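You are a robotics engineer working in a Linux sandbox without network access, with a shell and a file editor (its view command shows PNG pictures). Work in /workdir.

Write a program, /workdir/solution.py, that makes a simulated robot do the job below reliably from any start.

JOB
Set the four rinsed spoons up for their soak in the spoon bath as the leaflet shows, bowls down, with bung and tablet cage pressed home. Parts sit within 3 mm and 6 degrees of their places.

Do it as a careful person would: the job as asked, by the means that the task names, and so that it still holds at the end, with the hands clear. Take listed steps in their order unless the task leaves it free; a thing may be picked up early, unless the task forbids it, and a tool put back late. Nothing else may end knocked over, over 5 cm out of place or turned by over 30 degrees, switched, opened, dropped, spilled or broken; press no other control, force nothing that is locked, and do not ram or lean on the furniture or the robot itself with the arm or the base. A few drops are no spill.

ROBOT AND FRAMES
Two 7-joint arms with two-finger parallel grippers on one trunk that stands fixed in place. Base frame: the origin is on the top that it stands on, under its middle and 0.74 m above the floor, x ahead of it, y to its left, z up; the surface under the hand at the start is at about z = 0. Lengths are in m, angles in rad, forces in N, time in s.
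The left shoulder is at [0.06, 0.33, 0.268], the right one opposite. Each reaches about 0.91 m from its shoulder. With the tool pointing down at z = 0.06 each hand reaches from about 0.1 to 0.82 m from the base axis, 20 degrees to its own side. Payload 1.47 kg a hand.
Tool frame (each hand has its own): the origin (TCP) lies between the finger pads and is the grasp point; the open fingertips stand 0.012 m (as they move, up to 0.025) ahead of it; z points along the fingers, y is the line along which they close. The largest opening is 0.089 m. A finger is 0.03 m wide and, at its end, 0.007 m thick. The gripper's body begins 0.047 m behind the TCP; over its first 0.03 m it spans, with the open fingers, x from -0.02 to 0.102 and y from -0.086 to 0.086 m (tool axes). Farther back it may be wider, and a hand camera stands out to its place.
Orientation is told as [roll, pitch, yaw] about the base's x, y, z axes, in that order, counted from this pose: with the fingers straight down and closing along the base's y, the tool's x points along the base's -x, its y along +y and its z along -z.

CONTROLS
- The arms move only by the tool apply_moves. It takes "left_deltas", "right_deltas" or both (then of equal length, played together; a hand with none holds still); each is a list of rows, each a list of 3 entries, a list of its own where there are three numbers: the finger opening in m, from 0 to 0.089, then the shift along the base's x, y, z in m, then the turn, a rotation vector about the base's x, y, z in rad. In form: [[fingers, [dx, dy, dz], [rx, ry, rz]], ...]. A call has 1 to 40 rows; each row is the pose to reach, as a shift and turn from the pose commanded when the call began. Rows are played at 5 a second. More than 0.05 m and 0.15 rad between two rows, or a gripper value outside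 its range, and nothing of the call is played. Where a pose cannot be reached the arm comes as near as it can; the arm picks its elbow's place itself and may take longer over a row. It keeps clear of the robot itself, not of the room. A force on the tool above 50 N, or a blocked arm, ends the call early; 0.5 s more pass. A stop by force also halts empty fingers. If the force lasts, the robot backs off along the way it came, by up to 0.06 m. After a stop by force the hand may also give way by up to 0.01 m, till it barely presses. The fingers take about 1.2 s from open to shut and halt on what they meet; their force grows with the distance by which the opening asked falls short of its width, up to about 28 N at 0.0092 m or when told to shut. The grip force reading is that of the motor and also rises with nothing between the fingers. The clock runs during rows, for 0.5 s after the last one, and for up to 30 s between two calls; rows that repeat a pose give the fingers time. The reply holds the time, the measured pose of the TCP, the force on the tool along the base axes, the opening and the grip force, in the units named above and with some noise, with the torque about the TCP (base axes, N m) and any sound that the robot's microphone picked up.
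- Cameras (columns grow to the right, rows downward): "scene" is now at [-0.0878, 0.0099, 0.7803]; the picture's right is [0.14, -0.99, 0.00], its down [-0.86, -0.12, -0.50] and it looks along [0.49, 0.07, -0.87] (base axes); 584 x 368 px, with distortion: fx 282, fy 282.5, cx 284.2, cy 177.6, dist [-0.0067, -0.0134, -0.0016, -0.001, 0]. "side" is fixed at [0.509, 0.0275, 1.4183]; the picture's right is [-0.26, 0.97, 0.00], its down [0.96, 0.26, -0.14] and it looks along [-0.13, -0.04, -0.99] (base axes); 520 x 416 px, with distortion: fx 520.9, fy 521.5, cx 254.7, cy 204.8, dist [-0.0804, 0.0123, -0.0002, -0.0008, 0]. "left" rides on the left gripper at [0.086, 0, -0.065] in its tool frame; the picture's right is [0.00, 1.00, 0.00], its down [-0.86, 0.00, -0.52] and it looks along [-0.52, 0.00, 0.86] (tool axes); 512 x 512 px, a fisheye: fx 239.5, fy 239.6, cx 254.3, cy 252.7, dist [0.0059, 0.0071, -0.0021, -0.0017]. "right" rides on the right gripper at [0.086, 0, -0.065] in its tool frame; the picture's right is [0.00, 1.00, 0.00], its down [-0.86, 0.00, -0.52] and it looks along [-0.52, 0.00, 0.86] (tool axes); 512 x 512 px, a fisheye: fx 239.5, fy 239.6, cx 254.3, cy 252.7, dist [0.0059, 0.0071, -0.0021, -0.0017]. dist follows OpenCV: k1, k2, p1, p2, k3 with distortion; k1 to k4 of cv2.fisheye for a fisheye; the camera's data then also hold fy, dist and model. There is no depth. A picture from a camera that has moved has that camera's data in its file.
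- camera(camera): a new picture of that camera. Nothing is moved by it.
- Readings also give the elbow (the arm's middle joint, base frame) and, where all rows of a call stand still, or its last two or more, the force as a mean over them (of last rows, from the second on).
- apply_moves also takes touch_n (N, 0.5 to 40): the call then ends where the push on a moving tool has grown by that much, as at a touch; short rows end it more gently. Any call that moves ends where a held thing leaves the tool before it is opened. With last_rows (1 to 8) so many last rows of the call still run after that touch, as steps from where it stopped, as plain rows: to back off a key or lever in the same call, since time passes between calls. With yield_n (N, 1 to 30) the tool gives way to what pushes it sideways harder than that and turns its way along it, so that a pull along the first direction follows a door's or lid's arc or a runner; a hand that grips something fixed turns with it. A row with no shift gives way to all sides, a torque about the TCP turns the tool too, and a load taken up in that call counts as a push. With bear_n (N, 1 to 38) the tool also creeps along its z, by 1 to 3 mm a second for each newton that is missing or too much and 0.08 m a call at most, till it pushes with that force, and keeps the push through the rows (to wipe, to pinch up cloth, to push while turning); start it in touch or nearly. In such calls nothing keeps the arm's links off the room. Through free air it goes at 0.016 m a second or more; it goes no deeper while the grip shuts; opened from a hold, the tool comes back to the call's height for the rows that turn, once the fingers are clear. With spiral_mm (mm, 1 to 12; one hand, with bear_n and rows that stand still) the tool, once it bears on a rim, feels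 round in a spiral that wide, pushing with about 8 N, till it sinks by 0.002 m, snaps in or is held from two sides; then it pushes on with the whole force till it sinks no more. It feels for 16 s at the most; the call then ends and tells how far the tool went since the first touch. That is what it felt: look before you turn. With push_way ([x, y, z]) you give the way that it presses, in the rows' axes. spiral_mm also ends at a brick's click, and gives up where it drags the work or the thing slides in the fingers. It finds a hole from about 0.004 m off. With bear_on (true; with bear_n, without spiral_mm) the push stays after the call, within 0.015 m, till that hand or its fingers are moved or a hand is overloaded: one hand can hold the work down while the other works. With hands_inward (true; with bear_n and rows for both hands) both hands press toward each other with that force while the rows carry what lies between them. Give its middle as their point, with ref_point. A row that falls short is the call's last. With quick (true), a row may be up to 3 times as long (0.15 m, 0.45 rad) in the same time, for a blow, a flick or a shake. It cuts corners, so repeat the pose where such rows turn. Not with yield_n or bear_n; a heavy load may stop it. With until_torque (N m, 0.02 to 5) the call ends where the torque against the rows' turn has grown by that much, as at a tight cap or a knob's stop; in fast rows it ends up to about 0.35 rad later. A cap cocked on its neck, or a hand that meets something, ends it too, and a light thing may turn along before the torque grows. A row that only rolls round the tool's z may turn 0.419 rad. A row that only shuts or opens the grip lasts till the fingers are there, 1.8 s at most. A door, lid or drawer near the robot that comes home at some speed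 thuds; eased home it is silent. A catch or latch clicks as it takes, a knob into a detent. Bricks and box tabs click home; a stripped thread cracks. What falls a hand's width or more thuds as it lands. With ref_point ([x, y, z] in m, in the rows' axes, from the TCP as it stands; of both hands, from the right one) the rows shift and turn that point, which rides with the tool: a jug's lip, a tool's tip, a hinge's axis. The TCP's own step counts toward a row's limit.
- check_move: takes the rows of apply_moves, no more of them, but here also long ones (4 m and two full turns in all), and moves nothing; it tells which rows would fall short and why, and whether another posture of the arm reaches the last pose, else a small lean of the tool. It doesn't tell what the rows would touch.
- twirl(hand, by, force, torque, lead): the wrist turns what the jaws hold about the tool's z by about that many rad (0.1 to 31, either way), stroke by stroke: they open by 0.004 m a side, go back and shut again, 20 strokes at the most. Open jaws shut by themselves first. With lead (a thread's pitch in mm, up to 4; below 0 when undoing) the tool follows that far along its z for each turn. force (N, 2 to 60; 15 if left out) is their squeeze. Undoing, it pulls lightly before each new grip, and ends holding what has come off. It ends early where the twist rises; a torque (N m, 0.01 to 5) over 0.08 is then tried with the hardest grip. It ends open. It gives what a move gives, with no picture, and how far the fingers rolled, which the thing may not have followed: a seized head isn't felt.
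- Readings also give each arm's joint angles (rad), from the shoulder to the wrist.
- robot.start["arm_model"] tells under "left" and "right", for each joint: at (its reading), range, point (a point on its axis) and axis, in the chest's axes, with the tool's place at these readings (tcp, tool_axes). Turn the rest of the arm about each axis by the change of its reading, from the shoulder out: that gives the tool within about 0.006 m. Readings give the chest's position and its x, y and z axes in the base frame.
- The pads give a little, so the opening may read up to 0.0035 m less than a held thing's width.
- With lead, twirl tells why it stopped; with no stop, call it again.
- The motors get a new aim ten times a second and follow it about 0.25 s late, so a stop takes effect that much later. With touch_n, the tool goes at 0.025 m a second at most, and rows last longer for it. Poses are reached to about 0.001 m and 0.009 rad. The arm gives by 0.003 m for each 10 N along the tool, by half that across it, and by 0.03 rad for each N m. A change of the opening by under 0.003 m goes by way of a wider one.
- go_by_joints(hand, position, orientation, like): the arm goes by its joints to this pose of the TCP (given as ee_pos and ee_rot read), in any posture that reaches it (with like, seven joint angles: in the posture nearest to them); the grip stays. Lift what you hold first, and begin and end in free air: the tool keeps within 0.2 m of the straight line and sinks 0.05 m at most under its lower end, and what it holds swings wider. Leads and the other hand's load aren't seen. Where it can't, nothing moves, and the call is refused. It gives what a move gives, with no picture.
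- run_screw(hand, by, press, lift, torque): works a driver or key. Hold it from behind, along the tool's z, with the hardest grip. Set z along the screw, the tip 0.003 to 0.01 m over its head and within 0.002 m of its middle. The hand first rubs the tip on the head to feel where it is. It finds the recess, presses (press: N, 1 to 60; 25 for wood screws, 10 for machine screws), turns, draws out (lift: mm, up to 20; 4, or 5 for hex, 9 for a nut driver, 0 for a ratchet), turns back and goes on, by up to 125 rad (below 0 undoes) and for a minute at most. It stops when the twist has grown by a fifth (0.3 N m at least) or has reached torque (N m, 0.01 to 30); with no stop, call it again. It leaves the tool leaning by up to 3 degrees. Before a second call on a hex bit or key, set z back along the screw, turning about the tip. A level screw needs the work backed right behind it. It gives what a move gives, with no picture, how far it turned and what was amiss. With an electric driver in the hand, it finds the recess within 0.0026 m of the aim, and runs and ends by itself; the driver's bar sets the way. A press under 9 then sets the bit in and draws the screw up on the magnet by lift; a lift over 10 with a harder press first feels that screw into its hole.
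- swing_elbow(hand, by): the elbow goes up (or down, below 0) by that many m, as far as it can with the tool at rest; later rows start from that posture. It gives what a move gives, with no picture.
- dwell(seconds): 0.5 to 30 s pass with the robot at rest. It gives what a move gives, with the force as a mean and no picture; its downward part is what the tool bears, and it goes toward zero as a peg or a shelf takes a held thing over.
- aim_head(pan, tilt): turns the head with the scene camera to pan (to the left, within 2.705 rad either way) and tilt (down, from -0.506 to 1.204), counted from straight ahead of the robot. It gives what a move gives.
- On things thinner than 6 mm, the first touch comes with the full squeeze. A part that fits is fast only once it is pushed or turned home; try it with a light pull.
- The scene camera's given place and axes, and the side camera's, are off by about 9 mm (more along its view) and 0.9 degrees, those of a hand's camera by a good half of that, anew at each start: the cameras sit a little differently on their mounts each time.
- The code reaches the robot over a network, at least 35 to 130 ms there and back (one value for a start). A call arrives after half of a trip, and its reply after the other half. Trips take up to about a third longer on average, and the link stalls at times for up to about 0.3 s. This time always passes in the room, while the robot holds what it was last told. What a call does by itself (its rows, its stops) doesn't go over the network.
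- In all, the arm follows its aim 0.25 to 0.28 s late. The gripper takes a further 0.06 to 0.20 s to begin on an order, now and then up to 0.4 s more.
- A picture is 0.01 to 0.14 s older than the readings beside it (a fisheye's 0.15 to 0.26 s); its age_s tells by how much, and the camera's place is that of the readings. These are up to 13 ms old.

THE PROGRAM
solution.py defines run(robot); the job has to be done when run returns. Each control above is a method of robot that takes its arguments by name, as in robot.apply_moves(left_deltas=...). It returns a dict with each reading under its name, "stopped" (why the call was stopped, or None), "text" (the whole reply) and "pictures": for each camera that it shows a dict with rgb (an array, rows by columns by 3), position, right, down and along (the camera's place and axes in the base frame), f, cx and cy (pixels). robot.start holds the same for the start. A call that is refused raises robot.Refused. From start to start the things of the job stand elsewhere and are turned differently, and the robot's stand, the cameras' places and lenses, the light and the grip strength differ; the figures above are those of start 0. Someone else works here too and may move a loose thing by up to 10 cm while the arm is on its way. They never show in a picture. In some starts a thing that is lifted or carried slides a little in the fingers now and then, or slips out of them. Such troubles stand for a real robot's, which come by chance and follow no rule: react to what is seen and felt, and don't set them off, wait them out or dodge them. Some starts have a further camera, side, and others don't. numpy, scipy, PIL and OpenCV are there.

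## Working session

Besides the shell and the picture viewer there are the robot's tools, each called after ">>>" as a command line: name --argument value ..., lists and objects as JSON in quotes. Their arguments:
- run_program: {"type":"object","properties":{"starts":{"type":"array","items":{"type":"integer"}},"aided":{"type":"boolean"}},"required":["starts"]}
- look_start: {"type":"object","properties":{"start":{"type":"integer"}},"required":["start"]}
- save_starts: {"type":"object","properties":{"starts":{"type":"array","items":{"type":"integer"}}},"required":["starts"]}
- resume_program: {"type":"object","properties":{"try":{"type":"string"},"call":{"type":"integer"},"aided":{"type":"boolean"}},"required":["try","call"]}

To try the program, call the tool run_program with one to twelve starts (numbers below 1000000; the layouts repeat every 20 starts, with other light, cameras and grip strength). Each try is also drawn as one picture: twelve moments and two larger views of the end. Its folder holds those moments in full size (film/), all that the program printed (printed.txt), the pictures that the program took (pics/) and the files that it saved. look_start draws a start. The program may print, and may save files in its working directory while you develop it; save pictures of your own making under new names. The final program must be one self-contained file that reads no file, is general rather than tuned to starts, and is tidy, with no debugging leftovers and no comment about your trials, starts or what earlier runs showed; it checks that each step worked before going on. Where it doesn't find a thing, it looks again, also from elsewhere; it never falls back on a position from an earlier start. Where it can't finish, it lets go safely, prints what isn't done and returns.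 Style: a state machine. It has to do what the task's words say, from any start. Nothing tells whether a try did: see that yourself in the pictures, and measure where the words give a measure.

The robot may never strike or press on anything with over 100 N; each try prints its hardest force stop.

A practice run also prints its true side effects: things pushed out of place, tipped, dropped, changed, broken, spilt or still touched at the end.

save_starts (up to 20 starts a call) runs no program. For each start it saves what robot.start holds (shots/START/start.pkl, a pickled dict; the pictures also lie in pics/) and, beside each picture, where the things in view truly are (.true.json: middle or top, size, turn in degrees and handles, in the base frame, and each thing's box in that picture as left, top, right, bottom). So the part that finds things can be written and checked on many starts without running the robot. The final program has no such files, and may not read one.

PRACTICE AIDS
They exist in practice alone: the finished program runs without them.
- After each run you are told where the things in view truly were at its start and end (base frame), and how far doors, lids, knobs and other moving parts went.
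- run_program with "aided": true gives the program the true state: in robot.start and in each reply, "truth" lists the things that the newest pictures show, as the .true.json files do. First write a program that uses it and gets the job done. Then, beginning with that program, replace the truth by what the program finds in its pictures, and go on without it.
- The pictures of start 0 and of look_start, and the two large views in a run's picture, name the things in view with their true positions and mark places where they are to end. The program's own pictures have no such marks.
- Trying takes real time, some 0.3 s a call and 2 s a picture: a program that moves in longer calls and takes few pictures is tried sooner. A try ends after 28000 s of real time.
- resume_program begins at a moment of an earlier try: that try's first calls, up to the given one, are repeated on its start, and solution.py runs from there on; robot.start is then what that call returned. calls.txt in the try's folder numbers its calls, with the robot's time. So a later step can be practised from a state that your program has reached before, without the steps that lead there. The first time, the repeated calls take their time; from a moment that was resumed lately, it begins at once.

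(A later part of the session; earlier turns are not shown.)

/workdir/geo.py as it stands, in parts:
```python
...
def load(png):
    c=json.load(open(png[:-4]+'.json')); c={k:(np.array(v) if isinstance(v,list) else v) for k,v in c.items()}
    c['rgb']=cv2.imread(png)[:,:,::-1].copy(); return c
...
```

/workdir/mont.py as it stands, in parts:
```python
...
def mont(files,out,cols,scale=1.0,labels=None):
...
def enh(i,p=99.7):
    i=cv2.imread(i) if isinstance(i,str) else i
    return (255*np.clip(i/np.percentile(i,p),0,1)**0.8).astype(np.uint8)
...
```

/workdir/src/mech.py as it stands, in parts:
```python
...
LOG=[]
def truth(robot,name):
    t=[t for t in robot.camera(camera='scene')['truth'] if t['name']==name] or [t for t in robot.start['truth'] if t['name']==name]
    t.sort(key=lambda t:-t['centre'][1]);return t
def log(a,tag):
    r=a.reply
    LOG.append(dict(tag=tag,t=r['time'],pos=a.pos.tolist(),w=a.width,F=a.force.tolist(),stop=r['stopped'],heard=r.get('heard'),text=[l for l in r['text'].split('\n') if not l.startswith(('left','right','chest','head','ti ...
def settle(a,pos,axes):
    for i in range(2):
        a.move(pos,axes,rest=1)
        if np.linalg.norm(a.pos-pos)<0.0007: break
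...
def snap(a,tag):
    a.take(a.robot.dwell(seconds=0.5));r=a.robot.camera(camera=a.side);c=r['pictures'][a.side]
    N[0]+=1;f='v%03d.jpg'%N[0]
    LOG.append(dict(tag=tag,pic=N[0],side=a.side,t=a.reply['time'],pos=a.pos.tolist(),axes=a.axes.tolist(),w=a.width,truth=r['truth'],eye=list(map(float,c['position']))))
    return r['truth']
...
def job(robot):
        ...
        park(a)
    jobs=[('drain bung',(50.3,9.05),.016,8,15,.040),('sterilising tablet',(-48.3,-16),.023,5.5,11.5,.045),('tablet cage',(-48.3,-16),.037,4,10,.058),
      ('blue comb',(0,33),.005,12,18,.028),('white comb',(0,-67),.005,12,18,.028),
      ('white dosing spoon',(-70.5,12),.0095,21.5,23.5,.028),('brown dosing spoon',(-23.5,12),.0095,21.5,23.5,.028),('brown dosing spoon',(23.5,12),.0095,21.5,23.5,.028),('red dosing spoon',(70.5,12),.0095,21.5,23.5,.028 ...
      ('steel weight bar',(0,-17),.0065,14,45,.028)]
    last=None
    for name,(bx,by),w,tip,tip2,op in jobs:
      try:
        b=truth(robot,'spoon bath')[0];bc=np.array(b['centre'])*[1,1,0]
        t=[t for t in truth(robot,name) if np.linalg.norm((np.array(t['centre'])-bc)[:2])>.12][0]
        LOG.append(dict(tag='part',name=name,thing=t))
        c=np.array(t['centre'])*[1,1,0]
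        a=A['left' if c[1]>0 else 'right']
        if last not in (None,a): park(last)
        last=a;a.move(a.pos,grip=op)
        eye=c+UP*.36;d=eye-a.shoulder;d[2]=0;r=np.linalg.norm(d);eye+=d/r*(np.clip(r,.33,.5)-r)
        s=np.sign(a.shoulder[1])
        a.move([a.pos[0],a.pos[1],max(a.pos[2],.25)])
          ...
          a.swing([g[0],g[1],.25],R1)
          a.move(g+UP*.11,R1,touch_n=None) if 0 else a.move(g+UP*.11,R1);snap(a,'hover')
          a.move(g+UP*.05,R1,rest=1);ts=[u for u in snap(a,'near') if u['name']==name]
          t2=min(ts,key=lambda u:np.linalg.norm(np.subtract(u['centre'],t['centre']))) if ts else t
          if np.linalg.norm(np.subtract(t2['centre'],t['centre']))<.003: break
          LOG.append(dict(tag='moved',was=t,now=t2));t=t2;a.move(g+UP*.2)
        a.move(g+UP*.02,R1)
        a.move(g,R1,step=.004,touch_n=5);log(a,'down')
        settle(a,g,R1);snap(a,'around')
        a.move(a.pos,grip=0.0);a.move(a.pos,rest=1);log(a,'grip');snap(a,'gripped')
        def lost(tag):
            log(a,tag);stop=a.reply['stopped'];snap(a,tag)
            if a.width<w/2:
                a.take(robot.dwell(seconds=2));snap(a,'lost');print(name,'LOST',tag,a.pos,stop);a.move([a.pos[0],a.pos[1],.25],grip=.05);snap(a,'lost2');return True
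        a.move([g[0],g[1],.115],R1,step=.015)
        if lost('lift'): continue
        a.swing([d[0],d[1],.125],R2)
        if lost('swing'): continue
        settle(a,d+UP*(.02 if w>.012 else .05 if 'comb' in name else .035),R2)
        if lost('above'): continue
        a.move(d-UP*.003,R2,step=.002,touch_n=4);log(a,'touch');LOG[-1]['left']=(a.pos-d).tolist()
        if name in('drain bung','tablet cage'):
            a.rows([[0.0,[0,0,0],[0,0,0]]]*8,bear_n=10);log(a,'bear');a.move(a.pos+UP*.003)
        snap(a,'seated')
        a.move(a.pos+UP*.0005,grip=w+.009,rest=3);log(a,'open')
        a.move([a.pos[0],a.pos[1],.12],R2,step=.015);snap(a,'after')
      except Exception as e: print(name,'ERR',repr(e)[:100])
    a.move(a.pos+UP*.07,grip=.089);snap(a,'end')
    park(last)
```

>>> run_program --starts '[2]' --aided true

```text
start 2: the program ran to its end; ended at 531 s after 513 calls; force stops 0; side effects: none; picture: runs/010_start2/film.png
truly, at the start (base frame, m): spoon bath middle [0.233, 0.065, 0.026], turned 94.0 degrees; sterilising tablet middle [0.47, 0.386, 0.007], turned -79.0 degrees; blue comb middle [0.361, 0.206, 0.017], turned 4.0 degrees; white comb middle [0.334, 0.275, 0.021], turned 0.0 degrees; steel weight bar middle [0.334, 0.32, 0.023], turned 0.0 degrees; white dosing spoon middle [0.334, -0.158, 0.034], turned 0.0 degrees; brown dosing spoon middle [0.334, -0.268, 0.034], turned 0.0 degrees; brown dosing spoon middle [0.334, -0.102, 0.034], turned 0.0 degrees; red dosing spoon middle [0.334, -0.213, 0.034], turned 0.0 degrees; drain bung middle [0.489, -0.08, 0.008], turned 4.0 degrees; tablet cage middle [0.368, 0.422, 0.009], turned 168.0 degrees; handle board middle [0.449, 0.485, 0.089], turned 0.0 degrees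; short divider middle [0.449, 0.525, 0.037], turned 0.0 degrees; green bottle cap middle [0.286, 0.43, 0.008], turned 90.0 degrees; short divider middle [0.449, 0.565, 0.037], turned 0.0 degrees; green bottle cap middle [0.286, 0.5, 0.008], turned 90.0 degrees
truly, at the end (base frame, m): spoon bath middle [0.233, 0.066, 0.026], turned 94.0 degrees; sterilising tablet middle [0.253, 0.019, 0.013], turned -79.0 degrees; blue comb middle [0.199, 0.063, 0.023], turned -86.0 degrees; white comb middle [0.298, 0.07, 0.023], turned -86.0 degrees; steel weight bar middle [0.25, 0.065, 0.06], turned -86.0 degrees; white dosing spoon middle [0.237, -0.006, 0.036], turned -176.0 degrees; brown dosing spoon middle [0.231, 0.088, 0.036], turned -176.0 degrees; brown dosing spoon middle [0.239, 0.043, 0.036], turned -176.0 degrees; red dosing spoon middle [0.229, 0.137, 0.036], turned -177.0 degrees; drain bung middle [0.22, 0.115, 0.015], turned 3.0 degrees; tablet cage middle [0.252, 0.019, 0.015], turned 167.0 degrees; handle board middle [0.449, 0.485, 0.089], turned 0.0 degrees; green bottle cap middle [0.286, 0.5, 0.008], turned 90.0 degrees; yellow bottle cap middle [0.286, 0.57, 0.008], turned 90.0 degrees; green bottle cap middle [0.286, 0.43, 0.008], turned 90.0 degrees; short divider middle [0.449, 0.525, 0.037], turned 0.0 degrees
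truly, parts that move: red gift box lid turns from 90 (shut) to 0 (open) degrees: -0 at the start, -0 to -0 on the way, -0 at the end; red gift box back wall turns from 90 (shut) to 0 (open) degrees: -0 at the start, -0 to -0 on the way, -0 at the end; red gift box left lid wing turns from 90 (shut) to 0 (open) degrees: 0 at the start, 0 to 0 on the way, 0 at the end; red gift box lid flap turns from 90 (shut) to 0 (open) degrees: 0 at the start, 0 to 0 on the way, 0 at the end; red gift box left back ear turns from 90 (shut) to 0 (open) degrees: 0 at the start, 0 to 0 on the way, 0 at the end; red gift box left side turns from 90 (shut) to 0 (open) degrees: 0 at the start, 0 to 0 on the way, 0 at the end
```

```bash
cd /workdir; ls runs | tail -2; ls runs/*_start2/
```

```text
008_start0
010_start2
runs/006_start2/:
calls.txt
film.png
printed.txt
solution.py

runs/010_start2/:
calls.txt
film
film.png
log.json
pics
printed.txt
solution.py
```

```bash
cd /workdir && mkdir -p data && cp -r runs/010_start2 data/ && cat > showlog.py <<'E'
import json,sys,numpy as np
np.set_printoptions(suppress=True,linewidth=200)
def show(d,full=False):
    L=json.load(open(d+'/log.json'));name=None;ref=None
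    for e in L:
        if e['tag']=='part': name=e['name'];ref=None;print(name[:9],end=': ');continue
        if e['tag']=='moved': print('MOVED',e['was']['centre'],e['was']['yaw'],e['now']['centre'],e['now']['yaw'],end=' ');continue
        if 'pic' in e and e['tag'] in('gripped','lift','swing','above','seated','lost','lost2'):
            ts=[t for t in e['truth'] if t['name']==name]
            if not ts: continue
            t=min(ts,key=lambda t:np.linalg.norm(np.subtract(t['centre'],e['pos'])))
            q=(np.array(t['centre'])-e['pos'])@np.array(e['axes'])*1000
            if ref is None: ref=q;rt=t['tilt']
            if e['tag'].startswith('lost'): print('[',e['tag'],t['centre'],t['yaw'],t['tilt'],t['foot_top_z'],']',end=' ')
            elif full or np.linalg.norm(q-ref)>1.8 or abs(t['tilt']-rt)>1: print(e['tag'],(q-ref).round(1),'tilt',t['tilt'],end='; ');ref=q;rt=t['tilt']
        elif 'F' in e:
            if e['heard']: print(e['tag'],'heard',e['heard'],end='; ')
            if e['stop'] and 'as was asked' not in e['stop']: print(e['tag'],'STOP',e['stop'][:150],np.round(e['pos'],3),end='; ')
            if e['tag']=='down' and e['stop']: print('down touched',np.round(e['pos'],3),end='; ')
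            if e['tag']=='touch' and abs(e['left'][2])>.0015: print('left',round(e['left'][2]*1000,1),end='; ')
        if e['tag'] in('after','lost2'): print('|',end=' ')
    print()
for d in sys.argv[1:]:
    print('##',d,open(d+'/printed.txt').read()[:400]);show(d)
E
python showlog.py data/010_start2
```

```text
## data/010_start2 
drain bun: touch heard snap; | sterilisi: | tablet ca: touch heard snap; | blue comb: lift [-0.3 -0.3  4.5] tilt 0; left 4.1; | white com: left 43.7; | white dos: | brown dos: swing [ 5.7 -0.7 -0.9] tilt 180; | brown dos: | red dosin: lift [-5.1  0.1 -0.7] tilt 180; swing [-3.1  0.2 -0.3] tilt 180; left 22.4; | steel wei: left 18.4; | 
```

```bash
cd /workdir && python - <<'E'
s=open('src/mech.py').read()
s=s.replace("""        b=truth(robot,'spoon bath')[0];bc=np.array(b['centre'])*[1,1,0]
        t=[t for t in truth(robot,name) if""","""        tt=sorted(robot.camera(camera='scene')['truth'],key=lambda t:-t['centre'][1])
        b=([t for t in tt if t['name']=='spoon bath']+[b])[0];bc=np.array(b['centre'])*[1,1,0]
        t=[t for t in tt+robot.start['truth'] if t['name']==name and""")
s=s.replace("settle(a,g,R1);snap(a,'around')","settle(a,g,R1)").replace("        snap(a,'seated')\n","")
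s=s.replace("if lost('above'): continue\n","""if lost('above'): continue
        u=[u for u in LOG[-1]['truth'] if u['name']==name]
        if u:
            u=min(u,key=lambda u:np.linalg.norm(np.subtract(u['centre'],a.pos)));off=(np.array(u['centre'])-a.pos)@R2-(np.array(t['centre'])-g)@R1
            if np.linalg.norm(off)>.002: d=d-R2@(off*[1,0,1]);settle(a,np.array([d[0],d[1],a.pos[2]]),R2)
""")
open('src/mech.py','w').write(s)
E
cat src/motion.py src/mech.py > solution.py; python -m pyflakes solution.py; python -c "import ast;ast.parse(open('solution.py').read())"; grep -n "tt" src/mech.py | head -5
```

```text
10:def settle(a,pos,axes):
47:        tt=sorted(robot.camera(camera='scene')['truth'],key=lambda t:-t['centre'][1])
48:        b=([t for t in tt if t['name']=='spoon bath']+[b])[0];bc=np.array(b['centre'])*[1,1,0]
49:        t=[t for t in tt+robot.start['truth'] if t['name']==name and np.linalg.norm((np.array(t['centre'])-bc)[:2])>.12][0]
62:        for attempt in range(2):
python3.13: No module named pyflakes
```

>>> run_program --starts '[4,5,6,7,10,14,17]' --aided true

```text
start 4: the program ran to its end; ended at 527 s after 463 calls; force stops 0; side effects: none; picture: runs/011_start4/film.png
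truly, at the start (base frame, m): spoon bath middle [0.208, 0.02, 0.026], turned 17.0 degrees; sterilising tablet middle [0.321, 0.395, 0.007], turned 143.0 degrees; blue comb middle [0.284, 0.18, 0.021], turned 0.0 degrees; white comb middle [0.284, 0.225, 0.021], turned 0.0 degrees; steel weight bar middle [0.284, 0.27, 0.023], turned 0.0 degrees; white dosing spoon middle [0.284, -0.207, 0.034], turned 0.0 degrees; brown dosing spoon middle [0.284, -0.317, 0.034], turned 0.0 degrees; brown dosing spoon middle [0.284, -0.152, 0.034], turned 0.0 degrees; red dosing spoon middle [0.284, -0.262, 0.034], turned 0.0 degrees; drain bung middle [0.488, -0.209, 0.008], turned 79.0 degrees; tablet cage middle [0.384, 0.091, 0.009], turned -88.0 degrees; spoon soak leaflet middle [0.606, 0.036, 0.133], turned -90.0 degrees; handle board middle [0.399, 0.435, 0.089], turned 0.0 degrees; green bottle cap middle [0.236, 0.38, 0.008], turned 90.0 degrees
truly, at the end (base frame, m): spoon bath middle [0.208, 0.018, 0.026], turned 17.0 degrees; sterilising tablet middle [0.167, -0.012, 0.013], turned 133.0 degrees; blue comb middle [0.199, 0.05, 0.023], turned 17.0 degrees; white comb middle [0.228, -0.045, 0.023], turned 17.0 degrees; steel weight bar middle [0.213, 0.002, 0.05], turned 17.0 degrees; white dosing spoon middle [0.141, -0.004, 0.036], turned 107.0 degrees; brown dosing spoon middle [0.232, 0.023, 0.036], turned 107.0 degrees; brown dosing spoon middle [0.184, 0.011, 0.036], turned 107.0 degrees; red dosing spoon middle [0.276, 0.038, 0.036], turned 107.0 degrees; drain bung middle [0.254, 0.041, 0.015], turned 79.0 degrees; tablet cage middle [0.17, -0.014, 0.017], turned -88.0 degrees; handle board middle [0.401, 0.435, 0.089], turned 0.0 degrees; short divider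 middle [0.399, 0.515, 0.037], turned 0.0 degrees; short divider middle [0.399, 0.475, 0.037], turned 0.0 degrees; yellow bottle cap middle [0.236, 0.52, 0.008], turned 90.0 degrees; gift box leaflet middle [0.513, -0.59, 0.133], turned -90.0 degrees
truly, parts that move: red gift box left lid wing turns from 90 (shut) to 0 (open) degrees: 0 at the start, 0 to 0 on the way, 0 at the end; red gift box lid turns from 90 (shut) to 0 (open) degrees: -0 at the start, -0 to -0 on the way, -0 at the end; red gift box lid flap turns from 90 (shut) to 0 (open) degrees: 0 at the start, 0 to 0 on the way, 0 at the end; red gift box left back ear turns from 90 (shut) to 0 (open) degrees: 0 at the start, 0 to 0 on the way, 0 at the end; red gift box left side turns from 90 (shut) to 0 (open) degrees: 0 at the start, 0 to 0 on the way, 0 at the end

start 5: the program ran to its end; ended at 537 s after 454 calls; force stops 0; side effects: none; picture: runs/011_start5/film.png
truly, at the start (base frame, m): spoon bath middle [0.2, 0.051, 0.026], turned -88.0 degrees; sterilising tablet middle [0.343, 0.131, 0.007], turned -109.0 degrees; blue comb middle [0.178, 0.191, 0.017], turned -2.0 degrees; white comb middle [0.234, 0.275, 0.021], turned 0.0 degrees; steel weight bar middle [0.234, 0.32, 0.023], turned 0.0 degrees; white dosing spoon middle [0.234, -0.158, 0.034], turned 0.0 degrees; brown dosing spoon middle [0.234, -0.268, 0.034], turned 0.0 degrees; brown dosing spoon middle [0.234, -0.102, 0.034], turned 0.0 degrees; red dosing spoon middle [0.234, -0.213, 0.034], turned 0.0 degrees; drain bung middle [0.36, 0.032, 0.008], turned 145.0 degrees; tablet cage middle [0.311, 0.412, 0.009], turned -111.0 degrees; spoon soak leaflet middle [0.57, 0.001, 0.133], turned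 -88.0 degrees; handle board middle [0.349, 0.485, 0.089], turned 0.0 degrees; short divider middle [0.349, 0.525, 0.037], turned 0.0 degrees; short divider middle [0.349, 0.565, 0.037], turned 0.0 degrees; green bottle cap middle [0.186, 0.43, 0.008], turned 90.0 degrees
truly, at the end (base frame, m): spoon bath middle [0.199, 0.051, 0.026], turned -88.0 degrees; sterilising tablet middle [0.182, 0.099, 0.013], turned -109.0 degrees; blue comb middle [0.233, 0.053, 0.023], turned -88.0 degrees; white comb middle [0.133, 0.048, 0.023], turned -88.0 degrees; steel weight bar middle [0.234, 0.32, 0.023], turned 0.0 degrees; white dosing spoon middle [0.196, 0.121, 0.036], turned 2.0 degrees; brown dosing spoon middle [0.2, 0.027, 0.036], turned 2.0 degrees; brown dosing spoon middle [0.197, 0.074, 0.036], turned 2.0 degrees; red dosing spoon middle [0.2, -0.018, 0.036], turned 2.0 degrees; drain bung middle [0.21, 0.002, 0.015], turned 144.0 degrees; tablet cage middle [0.181, 0.098, 0.015], turned -111.0 degrees; handle board middle [0.349, 0.485, 0.089], turned 0.0 degrees; gift box leaflet middle [0.463, -0.54, 0.133], turned -90.0 degrees; short divider middle [0.349, 0.525, 0.037], turned 0.0 degrees; short divider middle [0.349, 0.565, 0.037], turned 0.0 degrees; red gift box lid flap middle [0.301, -0.52, 0.002], turned to 0.0 degrees (shut 90.0, open 0.0)
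truly, parts that move: red gift box lid flap turns from 90 (shut) to 0 (open) degrees: 0 at the start, 0 to 0 on the way, 0 at the end; red gift box lid turns from 90 (shut) to 0 (open) degrees: -0 at the start, -0 to -0 on the way, -0 at the end; red gift box left lid wing turns from 90 (shut) to 0 (open) degrees: 0 at the start, 0 to 0 on the way, 0 at the end; red gift box left back ear turns from 90 (shut) to 0 (open) degrees: 0 at the start, 0 to 0 on the way, 0 at the end; red gift box right lid wing turns from 90 (shut) to 0 (open) degrees: 0 at the start, 0 to 0 on the way, 0 at the end; red gift box left side turns from 90 (shut) to 0 (open) degrees: 0 at the start, 0 to 0 on the way, 0 at the end
steel weight bar LOST lift [0.2335 0.3205 0.2135] None

start 6: the program ran to its end; ended at 535 s after 468 calls; force stops 0; side effects: none; picture: runs/011_start6/film.png
truly, at the start (base frame, m): spoon bath middle [0.218, 0.032, 0.026], turned 104.0 degrees; sterilising tablet middle [0.411, -0.053, 0.007], turned -41.0 degrees; blue comb middle [0.284, 0.18, 0.021], turned 0.0 degrees; white comb middle [0.284, 0.225, 0.021], turned 0.0 degrees; steel weight bar middle [0.285, 0.318, 0.019], turned 13.0 degrees; white dosing spoon middle [0.284, -0.207, 0.034], turned 0.0 degrees; brown dosing spoon middle [0.284, -0.317, 0.034], turned 0.0 degrees; brown dosing spoon middle [0.284, -0.152, 0.034], turned 0.0 degrees; red dosing spoon middle [0.284, -0.262, 0.034], turned 0.0 degrees; drain bung middle [0.466, -0.337, 0.008], turned -68.0 degrees; tablet cage middle [0.479, 0.32, 0.009], turned -35.0 degrees; spoon soak leaflet middle [0.606, -0.094, 0.133], turned -92.0 degrees; handle board middle [0.399, 0.435, 0.089], turned 0.0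 degrees; short divider middle [0.399, 0.475, 0.037], turned 0.0 degrees; green bottle cap middle [0.236, 0.38, 0.008], turned 90.0 degrees; short divider middle [0.399, 0.515, 0.037], turned 0.0 degrees
truly, at the end (base frame, m): spoon bath middle [0.222, 0.036, 0.026], turned 104.0 degrees; sterilising tablet middle [0.248, -0.006, 0.013], turned -42.0 degrees; blue comb middle [0.284, 0.18, 0.021], turned 0.0 degrees; white comb middle [0.287, 0.052, 0.05], turned -76.0 degrees; steel weight bar middle [0.233, 0.04, 0.061], turned -78.0 degrees; white dosing spoon middle [0.233, -0.031, 0.048], turned -166.0 degrees; brown dosing spoon middle [0.214, 0.059, 0.042], turned -165.0 degrees; brown dosing spoon middle [0.226, 0.011, 0.045], turned -164.0 degrees; red dosing spoon middle [0.201, 0.103, 0.038], turned -164.0 degrees; drain bung middle [0.201, 0.083, 0.015], turned -69.0 degrees; tablet cage middle [0.249, -0.007, 0.015], turned -33.0 degrees; handle board middle [0.399, 0.435, 0.089], turned 0.0 degrees; short divider middle [0.399, 0.515, 0.037], turned 0.0 degrees; short divider middle [0.399, 0.475, 0.037], turned 0.0 degrees; yellow bottle cap middle [0.236, 0.52, 0.008], turned 90.0 degrees; green bottle cap middle [0.236, 0.45, 0.008], turned 90.0 degrees
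truly, parts that move: red gift box left lid wing turns from 90 (shut) to 0 (open) degrees: 0 at the start, 0 to 0 on the way, 0 at the end; red gift box lid turns from 90 (shut) to 0 (open) degrees: -0 at the start, -0 to -0 on the way, -0 at the end; red gift box lid flap turns from 90 (shut) to 0 (open) degrees: 0 at the start, 0 to 0 on the way, 0 at the end; red gift box left back ear turns from 90 (shut) to 0 (open) degrees: 0 at the start, 0 to 0 on the way, 0 at the end; red gift box left side turns from 90 (shut) to 0 (open) degrees: 0 at the start, 0 to 0 on the way, 0 at the end

start 7: the program ran to its end; ended at 517 s after 452 calls; force stops 0; side effects: none; picture: runs/011_start7/film.png
truly, at the start (base frame, m): spoon bath middle [0.24, 0.034, 0.026], turned -83.0 degrees; sterilising tablet middle [0.466, 0.342, 0.007], turned -44.0 degrees; blue comb middle [0.284, 0.18, 0.021], turned 0.0 degrees; white comb middle [0.284, 0.225, 0.021], turned 0.0 degrees; steel weight bar middle [0.284, 0.27, 0.023], turned 0.0 degrees; white dosing spoon middle [0.284, -0.208, 0.034], turned 0.0 degrees; brown dosing spoon middle [0.284, -0.318, 0.034], turned 0.0 degrees; brown dosing spoon middle [0.284, -0.152, 0.034], turned 0.0 degrees; red dosing spoon middle [0.284, -0.263, 0.034], turned 0.0 degrees; drain bung middle [0.412, -0.216, 0.008], turned 30.0 degrees; tablet cage middle [0.137, 0.207, 0.009], turned -55.0 degrees; spoon soak leaflet middle [0.601, -0.052, 0.133], turned -88.0 degrees; handle board middle [0.399, 0.435, 0.089], turned 0.0 degrees; green bottle cap middle [0.236, 0.38, 0.008], turned 90.0 degrees; yellow bottle cap middle [0.164, 0.38, 0.008], turned 90.0 degrees; short divider middle [0.399, 0.475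, 0.037], turned 0.0 degrees
truly, at the end (base frame, m): spoon bath middle [0.24, 0.034, 0.026], turned -83.0 degrees; sterilising tablet middle [0.218, 0.08, 0.013], turned -44.0 degrees; blue comb middle [0.273, 0.038, 0.023], turned -83.0 degrees; white comb middle [0.285, 0.207, 0.017], turned -5.0 degrees; steel weight bar middle [0.224, 0.032, 0.05], turned -83.0 degrees; white dosing spoon middle [0.229, 0.104, 0.031], turned 7.0 degrees; brown dosing spoon middle [0.241, 0.01, 0.031], turned 7.0 degrees; brown dosing spoon middle [0.235, 0.056, 0.031], turned 7.0 degrees; red dosing spoon middle [0.247, -0.036, 0.031], turned 7.0 degrees; drain bung middle [0.255, -0.015, 0.015], turned 30.0 degrees; tablet cage middle [0.137, 0.207, 0.009], turned -55.0 degrees; handle board middle [0.399, 0.435, 0.089], turned 0.0 degrees; short divider middle [0.399, 0.515, 0.037], turned 0.0 degrees; short divider middle [0.399, 0.475, 0.037], turned 0.0 degrees; yellow bottle cap middle [0.236, 0.52, 0.008], turned 90.0 degrees; gift box leaflet middle [0.513, -0.59, 0.133], turned -90.0 degrees
truly, parts that move: red gift box left lid wing turns from 90 (shut) to 0 (open) degrees: 0 at the start, 0 to 0 on the way, 0 at the end; red gift box lid turns from 90 (shut) to 0 (open) degrees: -0 at the start, -0 to -0 on the way, -0 at the end; red gift box lid flap turns from 90 (shut) to 0 (open) degrees: 0 at the start, 0 to 0 on the way, 0 at the end; red gift box left back ear turns from 90 (shut) to 0 (open) degrees: 0 at the start, 0 to 0 on the way, 0 at the end; red gift box left side turns from 90 (shut) to 0 (open) degrees: 0 at the start, 0 to 0 on the way, 0 at the end
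tablet cage LOST lift [0.1366 0.207  0.1152] None
white comb LOST lift [0.2841 0.2251 0.115 ] None

start 10: the program ran to its end; ended at 520 s after 431 calls; force stops 0; side effects: none; picture: runs/011_start10/film.png
truly, at the start (base frame, m): spoon bath middle [0.304, 0.014, 0.026], turned 86.0 degrees; sterilising tablet middle [0.098, 0.247, 0.007], turned -16.0 degrees; blue comb middle [0.284, 0.18, 0.021], turned 0.0 degrees; white comb middle [0.284, 0.225, 0.021], turned 0.0 degrees; steel weight bar middle [0.284, 0.27, 0.023], turned 0.0 degrees; white dosing spoon middle [0.284, -0.207, 0.034], turned 0.0 degrees; brown dosing spoon middle [0.284, -0.317, 0.034], turned 0.0 degrees; brown dosing spoon middle [0.284, -0.152, 0.034], turned 0.0 degrees; red dosing spoon middle [0.284, -0.262, 0.034], turned 0.0 degrees; drain bung middle [0.486, -0.283, 0.008], turned 88.0 degrees; tablet cage middle [0.457, 0.338, 0.009], turned 115.0 degrees; handle board middle [0.399, 0.435, 0.089], turned 0.0 degrees; short divider middle [0.399, 0.475, 0.037], turned 0.0 degrees; spoon soak leaflet middle [0.619, -0.011, 0.133], turned -87.0 degrees; green bottle cap middle [0.236, 0.38, 0.008], turned 90.0 degrees; short divider middle [0.399, 0.515, 0.037], turned 0.0 degrees
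truly, at the end (base frame, m): spoon bath middle [0.303, 0.014, 0.026], turned 86.0 degrees; sterilising tablet middle [0.098, 0.247, 0.007], turned -16.0 degrees; blue comb middle [0.27, 0.017, 0.023], turned 86.0 degrees; white comb middle [0.369, 0.009, 0.023], turned 86.0 degrees; steel weight bar middle [0.32, 0.012, 0.05], turned 86.0 degrees; white dosing spoon middle [0.298, -0.056, 0.036], turned 176.0 degrees; brown dosing spoon middle [0.306, 0.038, 0.036], turned 176.0 degrees; brown dosing spoon middle [0.301, -0.009, 0.036], turned 176.0 degrees; red dosing spoon middle [0.307, 0.084, 0.036], turned 176.0 degrees; drain bung middle [0.298, 0.065, 0.015], turned 87.0 degrees; tablet cage middle [0.316, -0.035, 0.015], turned 115.0 degrees; handle board middle [0.399, 0.435, 0.089], turned 0.0 degrees; short divider middle [0.399, 0.515, 0.037], turned 0.0 degrees; short divider middle [0.399, 0.475, 0.037], turned 0.0 degrees; yellow bottle cap middle [0.236, 0.52, 0.008], turned 90.0 degrees; gift box leaflet middle [0.513, -0.59, 0.133], turned -90.0 degrees
truly, parts that move: red gift box left lid wing turns from 90 (shut) to 0 (open) degrees: 0 at the start, 0 to 0 on the way, 0 at the end; red gift box lid turns from 90 (shut) to 0 (open) degrees: -0 at the start, -0 to -0 on the way, -0 at the end; red gift box lid flap turns from 90 (shut) to 0 (open) degrees: 0 at the start, 0 to 0 on the way, 0 at the end; red gift box left back ear turns from 90 (shut) to 0 (open) degrees: 0 at the start, 0 to 0 on the way, 0 at the end; red gift box left side turns from 90 (shut) to 0 (open) degrees: 0 at the start, 0 to 0 on the way, 0 at the end
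sterilising tablet ERR Refused('it found no way there; nothing moved')

start 14: the program ran to its end; ended at 514 s after 459 calls; force stops 0; side effects: none; picture: runs/011_start14/film.png
truly, at the start (base frame, m): spoon bath middle [0.344, 0.046, 0.026], turned -92.0 degrees; sterilising tablet middle [0.339, 0.197, 0.007], turned -179.0 degrees; blue comb middle [0.284, 0.23, 0.021], turned 0.0 degrees; white comb middle [0.284, 0.275, 0.021], turned 0.0 degrees; steel weight bar middle [0.247, 0.365, 0.019], turned 6.0 degrees; white dosing spoon middle [0.284, -0.157, 0.034], turned 0.0 degrees; brown dosing spoon middle [0.284, -0.267, 0.034], turned 0.0 degrees; brown dosing spoon middle [0.284, -0.102, 0.034], turned 0.0 degrees; red dosing spoon middle [0.284, -0.212, 0.034], turned 0.0 degrees; drain bung middle [0.476, -0.146, 0.008], turned 3.0 degrees; tablet cage middle [0.397, 0.361, 0.009], turned -56.0 degrees; wooden bottle carrier middle [0.304, 0.72, 0.031], turned -90.0 degrees; short divider middle [0.399, 0.565, 0.037], turned 0.0 degrees; yellow bottle cap middle [0.236, 0.57, 0.008], turned 90.0 degrees; handle board middle [0.399, 0.485, 0.089], turned 0.0 degrees; short divider middle [0.399, 0.525, 0.037], turned 0.0 degrees
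truly, at the end (base frame, m): spoon bath middle [0.344, 0.046, 0.026], turned -92.0 degrees; sterilising tablet middle [0.33, 0.095, 0.013], turned -179.0 degrees; blue comb middle [0.378, 0.045, 0.023], turned 88.0 degrees; white comb middle [0.277, 0.048, 0.023], turned 88.0 degrees; steel weight bar middle [0.328, 0.046, 0.06], turned 88.0 degrees; white dosing spoon middle [0.346, 0.115, 0.036], turned -2.0 degrees; brown dosing spoon middle [0.343, 0.023, 0.036], turned -2.0 degrees; brown dosing spoon middle [0.345, 0.069, 0.036], turned -2.0 degrees; red dosing spoon middle [0.341, -0.024, 0.036], turned -2.0 degrees; drain bung middle [0.351, -0.004, 0.015], turned 3.0 degrees; tablet cage middle [0.33, 0.095, 0.015], turned -56.0 degrees; handle board middle [0.399, 0.485, 0.089], turned 0.0 degrees; short divider middle [0.399, 0.525, 0.037], turned 0.0 degrees; short divider middle [0.399, 0.565, 0.037], turned 0.0 degrees; gift box leaflet middle [0.513, -0.54, 0.133], turned -90.0 degrees; green bottle cap middle [0.236, 0.5, 0.008], turned 90.0 degrees
truly, parts that move: red gift box lid turns from 90 (shut) to 0 (open) degrees: -0 at the start, -0 to -0 on the way, -0 at the end; red gift box lid flap turns from 90 (shut) to 0 (open) degrees: 0 at the start, 0 to 0 on the way, 0 at the end; red gift box left lid wing turns from 90 (shut) to 0 (open) degrees: 0 at the start, 0 to 0 on the way, 0 at the end; red gift box left back ear turns from 90 (shut) to 0 (open) degrees: 0 at the start, 0 to 0 on the way, 0 at the end; red gift box left side turns from 90 (shut) to 0 (open) degrees: 0 at the start, 0 to 0 on the way, 0 at the end

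start 17: the program ran to its end; ended at 483 s after 438 calls; force stops 1, the hardest at 50 N; side effects: none; picture: runs/011_start17/film.png
truly, at the start (base frame, m): spoon bath middle [0.265, 0.032, 0.026], turned -87.0 degrees; sterilising tablet middle [0.472, -0.097, 0.007], turned 83.0 degrees; blue comb middle [0.284, 0.18, 0.021], turned 0.0 degrees; white comb middle [0.284, 0.225, 0.021], turned 0.0 degrees; steel weight bar middle [0.242, 0.301, 0.019], turned 18.0 degrees; white dosing spoon middle [0.284, -0.208, 0.034], turned 0.0 degrees; brown dosing spoon middle [0.284, -0.318, 0.034], turned 0.0 degrees; brown dosing spoon middle [0.284, -0.152, 0.034], turned 0.0 degrees; red dosing spoon middle [0.284, -0.263, 0.034], turned 0.0 degrees; drain bung middle [0.194, -0.128, 0.008], turned 107.0 degrees; tablet cage middle [0.474, 0.195, 0.009], turned -163.0 degrees; spoon soak leaflet middle [0.624, -0.026, 0.133], turned -91.0 degrees; handle board middle [0.399, 0.435, 0.089], turned 0.0 degrees; short divider middle [0.399, 0.475, 0.037], turned 0.0 degrees; green bottle cap middle [0.236, 0.38, 0.008], turned 90.0 degrees; short divider middle [0.399, 0.515, 0.037], turned 0.0 degrees
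truly, at the end (base frame, m): spoon bath middle [0.265, 0.032, 0.026], turned -87.0 degrees; sterilising tablet middle [0.246, 0.08, 0.013], turned 84.0 degrees; blue comb middle [0.298, 0.034, 0.023], turned -87.0 degrees; white comb middle [0.199, 0.028, 0.023], turned -87.0 degrees; steel weight bar middle [0.248, 0.031, 0.05], turned -87.0 degrees; white dosing spoon middle [0.262, 0.102, 0.036], turned 3.0 degrees; brown dosing spoon middle [0.284, -0.318, 0.034], turned 0.0 degrees; brown dosing spoon middle [0.27, -0.143, 0.026], turned 30.0 degrees; red dosing spoon middle [0.269, -0.039, 0.036], turned 3.0 degrees; drain bung middle [0.194, -0.123, 0.008], turned 129.0 degrees; tablet cage middle [0.246, 0.079, 0.015], turned -162.0 degrees; handle board middle [0.399, 0.435, 0.089], turned 0.0 degrees; short divider middle [0.399, 0.515, 0.037], turned 0.0 degrees; short divider middle [0.399, 0.475, 0.037], turned 0.0 degrees; yellow bottle cap middle [0.236, 0.52, 0.008], turned 90.0 degrees; gift box leaflet middle [0.513, -0.59, 0.133], turned -90.0 degrees
truly, parts that move: red gift box left lid wing turns from 90 (shut) to 0 (open) degrees: 0 at the start, 0 to 0 on the way, 0 at the end; red gift box lid turns from 90 (shut) to 0 (open) degrees: -0 at the start, -0 to -0 on the way, -0 at the end; red gift box lid flap turns from 90 (shut) to 0 (open) degrees: 0 at the start, 0 to 0 on the way, 0 at the end; red gift box left back ear turns from 90 (shut) to 0 (open) degrees: 0 at the start, 0 to 0 on the way, 0 at the end; red gift box left side turns from 90 (shut) to 0 (open) degrees: 0 at the start, 0 to 0 on the way, 0 at the end
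drain bung LOST lift [ 0.1937 -0.13    0.0569] stopped in row 4 (right hand): the held thing left the tool; the commanded pose is now the measured one
brown dosing spoon LOST lift [ 0.2803 -0.1371  0.1156] None
brown dosing spoon LOST lift [ 0.281  -0.1371  0.1155] None
```

```bash
cd /workdir; cp -r runs/011_* data/; python showlog.py data/011_*; du -sh data
```

```text
## data/011_start10 sterilising tablet ERR Refused('it found no way there; nothing moved')

drain bun: touch heard snap; | sterilisi: tablet ca: touch heard snap; | blue comb: left 35.7; | white com: | white dos: | brown dos: | brown dos: | red dosin: | steel wei: | 
## data/011_start14 
drain bun: touch heard snap; | sterilisi: | tablet ca: touch heard snap; | blue comb: | white com: | white dos: | brown dos: | brown dos: | red dosin: | steel wei: left 14.5; | 
## data/011_start17 drain bung LOST lift [ 0.1937 -0.13    0.0569] stopped in row 4 (right hand): the held thing left the tool; the commanded pose is now the measured one
brown dosing spoon LOST lift [ 0.2803 -0.1371  0.1156] None
brown dosing spoon LOST lift [ 0.281  -0.1371  0.1155] None

drain bun: down touched [ 0.193 -0.128  0.05 ]; lift STOP stopped in row 4 (right hand): the held thing left the tool; the commanded pose is now the measured one [ 0.194 -0.13   0.057]; lift [ 4.9 -3.8 18.4] tilt 0; [ lost [0.194, -0.123, 0.008] 129.0 0 [0.0, 0.017] ] [ lost2 [0.194, -0.123, 0.008] 129.0 0 [0.0, 0.017] ] | sterilisi: | tablet ca: touch heard snap; | blue comb: | white com: | white dos: | brown dos: lift [ 0.1  0.5 69.3] tilt 170; [ lost [0.27, -0.143, 0.026] 30.0 170 [-0.001, 0.053] ] [ lost2 [0.27, -0.143, 0.026] 30.0 170 [-0.001, 0.053] ] | brown dos: lift [-1.4 -0.5 68.7] tilt 170; [ lost [0.27, -0.143, 0.026] 30.0 170 [-0.001, 0.053] ] [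 lost2 [0.27, -0.143, 0.026] 30.0 170 [-0.001, 0.053] ] | red dosin: | steel wei: | 
## data/011_start4 
drain bun: touch heard snap; | sterilisi: down touched [0.322 0.394 0.036]; | tablet ca: left 3.8; | blue comb: | white com: left 43.6; | white dos: | brown dos: | brown dos: | red dosin: | steel wei: left 22.4; | 
## data/011_start5 steel weight bar LOST lift [0.2335 0.3205 0.2135] None

drain bun: touch heard snap; | sterilisi: left 1.7; | tablet ca: touch heard snap; | blue comb: | white com: left 16.0; | white dos: | brown dos: | brown dos: | red dosin: | steel wei: [ lost [0.234, 0.32, 0.023] 0.0 0 [0.004, 0.042] ] [ lost2 [0.234, 0.32, 0.023] 0.0 0 [0.004, 0.042] ] | 
## data/011_start6 
drain bun: touch heard snap; | sterilisi: | tablet ca: swing [ 0.3 -0.2  7. ] tilt 0; touch heard snap; | blue comb: down touched [0.286 0.176 0.068]; lift [ 0.8 -0.  71.8] tilt 0; swing [-128.3 -132.4   11.7] tilt 0; above [ -0.5   0.1 -32. ] tilt 0; left -3.1; | white com: left 38.8; | white dos: above [-0.4  0.1 -0.3] tilt 178; left 4.8; | brown dos: left 31.0; | brown dos: swing [-11.4   0.7  -0.2] tilt 180; left 25.3; | red dosin: left 17.7; | steel wei: swing [-0.1 -0.3  4.3] tilt 1; left 18.7; | 
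## data/011_start7 tablet cage LOST lift [0.1366 0.207  0.1152] None
white comb LOST lift [0.2841 0.2251 0.115 ] None

drain bun: touch heard snap; | sterilisi: | tablet ca: lift [-2.7 -5.1 37. ] tilt 0; [ lost [0.137, 0.207, 0.009] -55.0 0 [0.0, 0.017] ] [ lost2 [0.137, 0.207, 0.009] -55.0 0 [0.0, 0.017] ] | blue comb: | white com: lift [ 0.6 18.1 78.8] tilt 90; [ lost [0.285, 0.207, 0.017] -5.0 90 [0.014, 0.019] ] [ lost2 [0.285, 0.207, 0.017] -5.0 90 [0.014, 0.019] ] | white dos: swing [-3.  -0.2  1.1] tilt 178; | brown dos: | brown dos: swing [-4.5 -0.  -0.5] tilt 180; | red dosin: | steel wei: left 5.8; | 
341M	data
```

```bash
cd /workdir && cat > detail.py <<'E'
import json,sys,numpy as np
L=json.load(open(sys.argv[1]+'/log.json'));name=None
for e in L:
    if e['tag']=='part': name=e['name']
    if name and sys.argv[2] in name:
        if 'pic' in e: print(e['tag'],e['pic'],e['t'],np.round(e['pos'],4),e['w'],round(np.degrees(np.arctan2(-e['axes'][0][1],e['axes'][1][1]))),[(t['centre'],t['yaw'],t['tilt']) for t in e['truth'] if t['name']==name])
        elif 'F' in e: print('   ',e['tag'],e['t'],np.round(e['pos'],4),e['w'],e['F'],e['heard'],[x[:140] for x in e['text']])
E
python detail.py data/011_start7 'white comb'; python detail.py data/011_start7 'cage'; python detail.py data/011_start6 'blue comb'
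```

```text
stereo 56 251.8 [0.3347 0.2483 0.2727] 0.0279 112 [([0.284, 0.225, 0.021], 0.0, 0)]
stereo 57 254.0 [0.3851 0.2485 0.2728] 0.0279 112 [([0.284, 0.225, 0.021], 0.0, 0)]
stereo 58 256.6 [0.334  0.1981 0.2724] 0.0279 112 [([0.284, 0.225, 0.021], 0.0, 0)]
hover 59 261.7 [0.2842 0.2249 0.1505] 0.0279 180 [([0.284, 0.225, 0.021], 0.0, 0)]
near 60 264.1 [0.2832 0.2255 0.0911] 0.0279 -180 [([0.284, 0.225, 0.021], 0.0, 0)]
    down 267.1 [0.2836 0.225  0.0402] 0.0279 [0.2, 0.1, -0.1] None []
    grip 271.9 [0.2835 0.2248 0.0402] 0.0047 [-0.18, 0.54, -0.05] None []
gripped 61 273.0 [0.2835 0.2248 0.0402] 0.0047 180 [([0.284, 0.225, 0.021], 0.0, 0)]
    lift 274.8 [0.2839 0.2252 0.1151] 0.0001 [-0.4, -0.3, -0.5] None []
lift 62 275.9 [0.2841 0.2251 0.115 ] 0.0001 -180 [([0.285, 0.207, 0.017], -5.0, 90)]
lost 63 279.9 [0.2841 0.2251 0.115 ] 0.0001 -180 [([0.285, 0.207, 0.017], -5.0, 90)]
lost2 64 282.7 [0.2853 0.2245 0.2496] 0.0499 -180 [([0.285, 0.207, 0.017], -5.0, 90)]
stereo 37 170.5 [0.2463 0.1123 0.2725] 0.0576 79 [([0.137, 0.207, 0.009], -55.0, 0)]
stereo 38 172.8 [0.2962 0.1127 0.272 ] 0.0576 79 [([0.137, 0.207, 0.009], -55.0, 0)]
stereo 39 175.2 [0.2462 0.0616 0.2726] 0.0576 79 [([0.137, 0.207, 0.009], -55.0, 0)]
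hover 40 180.3 [0.1374 0.2086 0.1388] 0.0576 0 [([0.137, 0.207, 0.009], -55.0, 0)]
near 41 183.0 [0.1386 0.2042 0.0895] 0.0576 0 [([0.137, 0.207, 0.009], -55.0, 0)]
    down 185.0 [0.1388 0.2032 0.0842] 0.0576 [0.2, -0.4, 0.1] None []
    grip 189.3 [0.1404 0.2014 0.0781] 0.0001 [0.08, 0.03, -0.04] None []
gripped 42 190.4 [0.1404 0.2014 0.0781] 0.0001 0 [([0.137, 0.207, 0.009], -55.0, 0)]
    lift 191.7 [0.1366 0.2072 0.1153] 0.0001 [-0.9, 0.2, -0.8] None []
lift 43 192.8 [0.1366 0.207  0.1152] 0.0001 0 [([0.137, 0.207, 0.009], -55.0, 0)]
lost 44 196.7 [0.1366 0.207  0.1152] 0.0001 0 [([0.137, 0.207, 0.009], -55.0, 0)]
lost2 45 199.5 [0.1361 0.2069 0.2489] 0.05 0 [([0.137, 0.207, 0.009], -55.0, 0)]
stereo 47 223.6 [0.3196 0.2071 0.2726] 0.0283 104 [([0.284, 0.18, 0.021], 0.0, 0)]
stereo 48 225.8 [0.3711 0.2101 0.2709] 0.0283 104 [([0.284, 0.18, 0.021], 0.0, 0)]
stereo 49 228.3 [0.3201 0.1565 0.2737] 0.0283 104 [([0.284, 0.18, 0.021], 0.0, 0)]
hover 50 233.6 [0.2834 0.1808 0.1509] 0.0283 -180 [([0.284, 0.18, 0.021], 0.0, 0)]
near 51 236.2 [0.284  0.1804 0.0923] 0.0283 -180 [([0.284, 0.18, 0.021], 0.0, 0)]
    down 238.5 [0.286  0.176  0.0679] 0.0289 [-0.9, 2.4, 4.0] None ["stopped in row 3 (left hand): the force on the tool changed by as much as was asked; the commanded pose now lies on the row's line, as far a"]
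    grip 246.4 [0.2842 0.1796 0.0413] 0.0319 [-3.38, 2.81, 10.79] None []
gripped 52 247.5 [0.2842 0.1796 0.0413] 0.0319 -180 [([0.284, 0.18, 0.021], 0.0, 0)]
    lift 249.2 [0.2839 0.1795 0.1133] 0.0319 [-0.4, 0.0, -0.3] None []
lift 53 250.4 [0.2841 0.1793 0.1131] 0.0319 -180 [([0.284, 0.18, 0.021], 0.0, 0)]
    swing 252.1 [0.1856 0.0234 0.1248] 0.0319 [0.4, 0.2, 0.0] None []
swing 54 253.2 [0.1863 0.0237 0.1248] 0.0319 104 [([0.284, 0.18, 0.021], 0.0, 0)]
    above 255.5 [0.186  0.0236 0.0933] 0.0319 [-0.1, 0.4, -0.1] None []
above 55 256.6 [0.186  0.0237 0.0932] 0.0319 104 [([0.284, 0.18, 0.021], 0.0, 0)]
    touch 260.4 [ 0.2155 -0.0998  0.0921] 0.0319 [-0.6, -0.1, 0.3] None []
    open 266.6 [ 0.2156 -0.1008  0.092 ] 0.0319 [0.05, -0.03, 0.09] None []
after 56 268.9 [ 0.2143 -0.102   0.1211] 0.0319 104 [([0.284, 0.18, 0.021], 0.0, 0)]
```

```bash
cd /workdir && cat > dat.py <<'E'
import json,glob,numpy as np
def pics(d):
    L=json.load(open(d+'/log.json'));fs=[f for f in sorted(glob.glob(d+'/pics/*.png')) if 'scene' not in f and '/000_' not in f]
    name=None;out=[]
    for e in L:
        if e['tag']=='part': name=e['name']
        if 'pic' in e: e['file']=fs[e['pic']-1];e['name']=name;out.append(e)
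    return out
E
python -c "
from mont import *;from dat import *
P=pics('data/011_start6');Q=pics('data/011_start7')
mont([enh(P[k-1]['file']) for k in (50,51,52,53)]+[enh(Q[k-1]['file']) for k in (60,61,62,64)],'pics/a.png',4,0.8)
"
```

```text
(no output)
```

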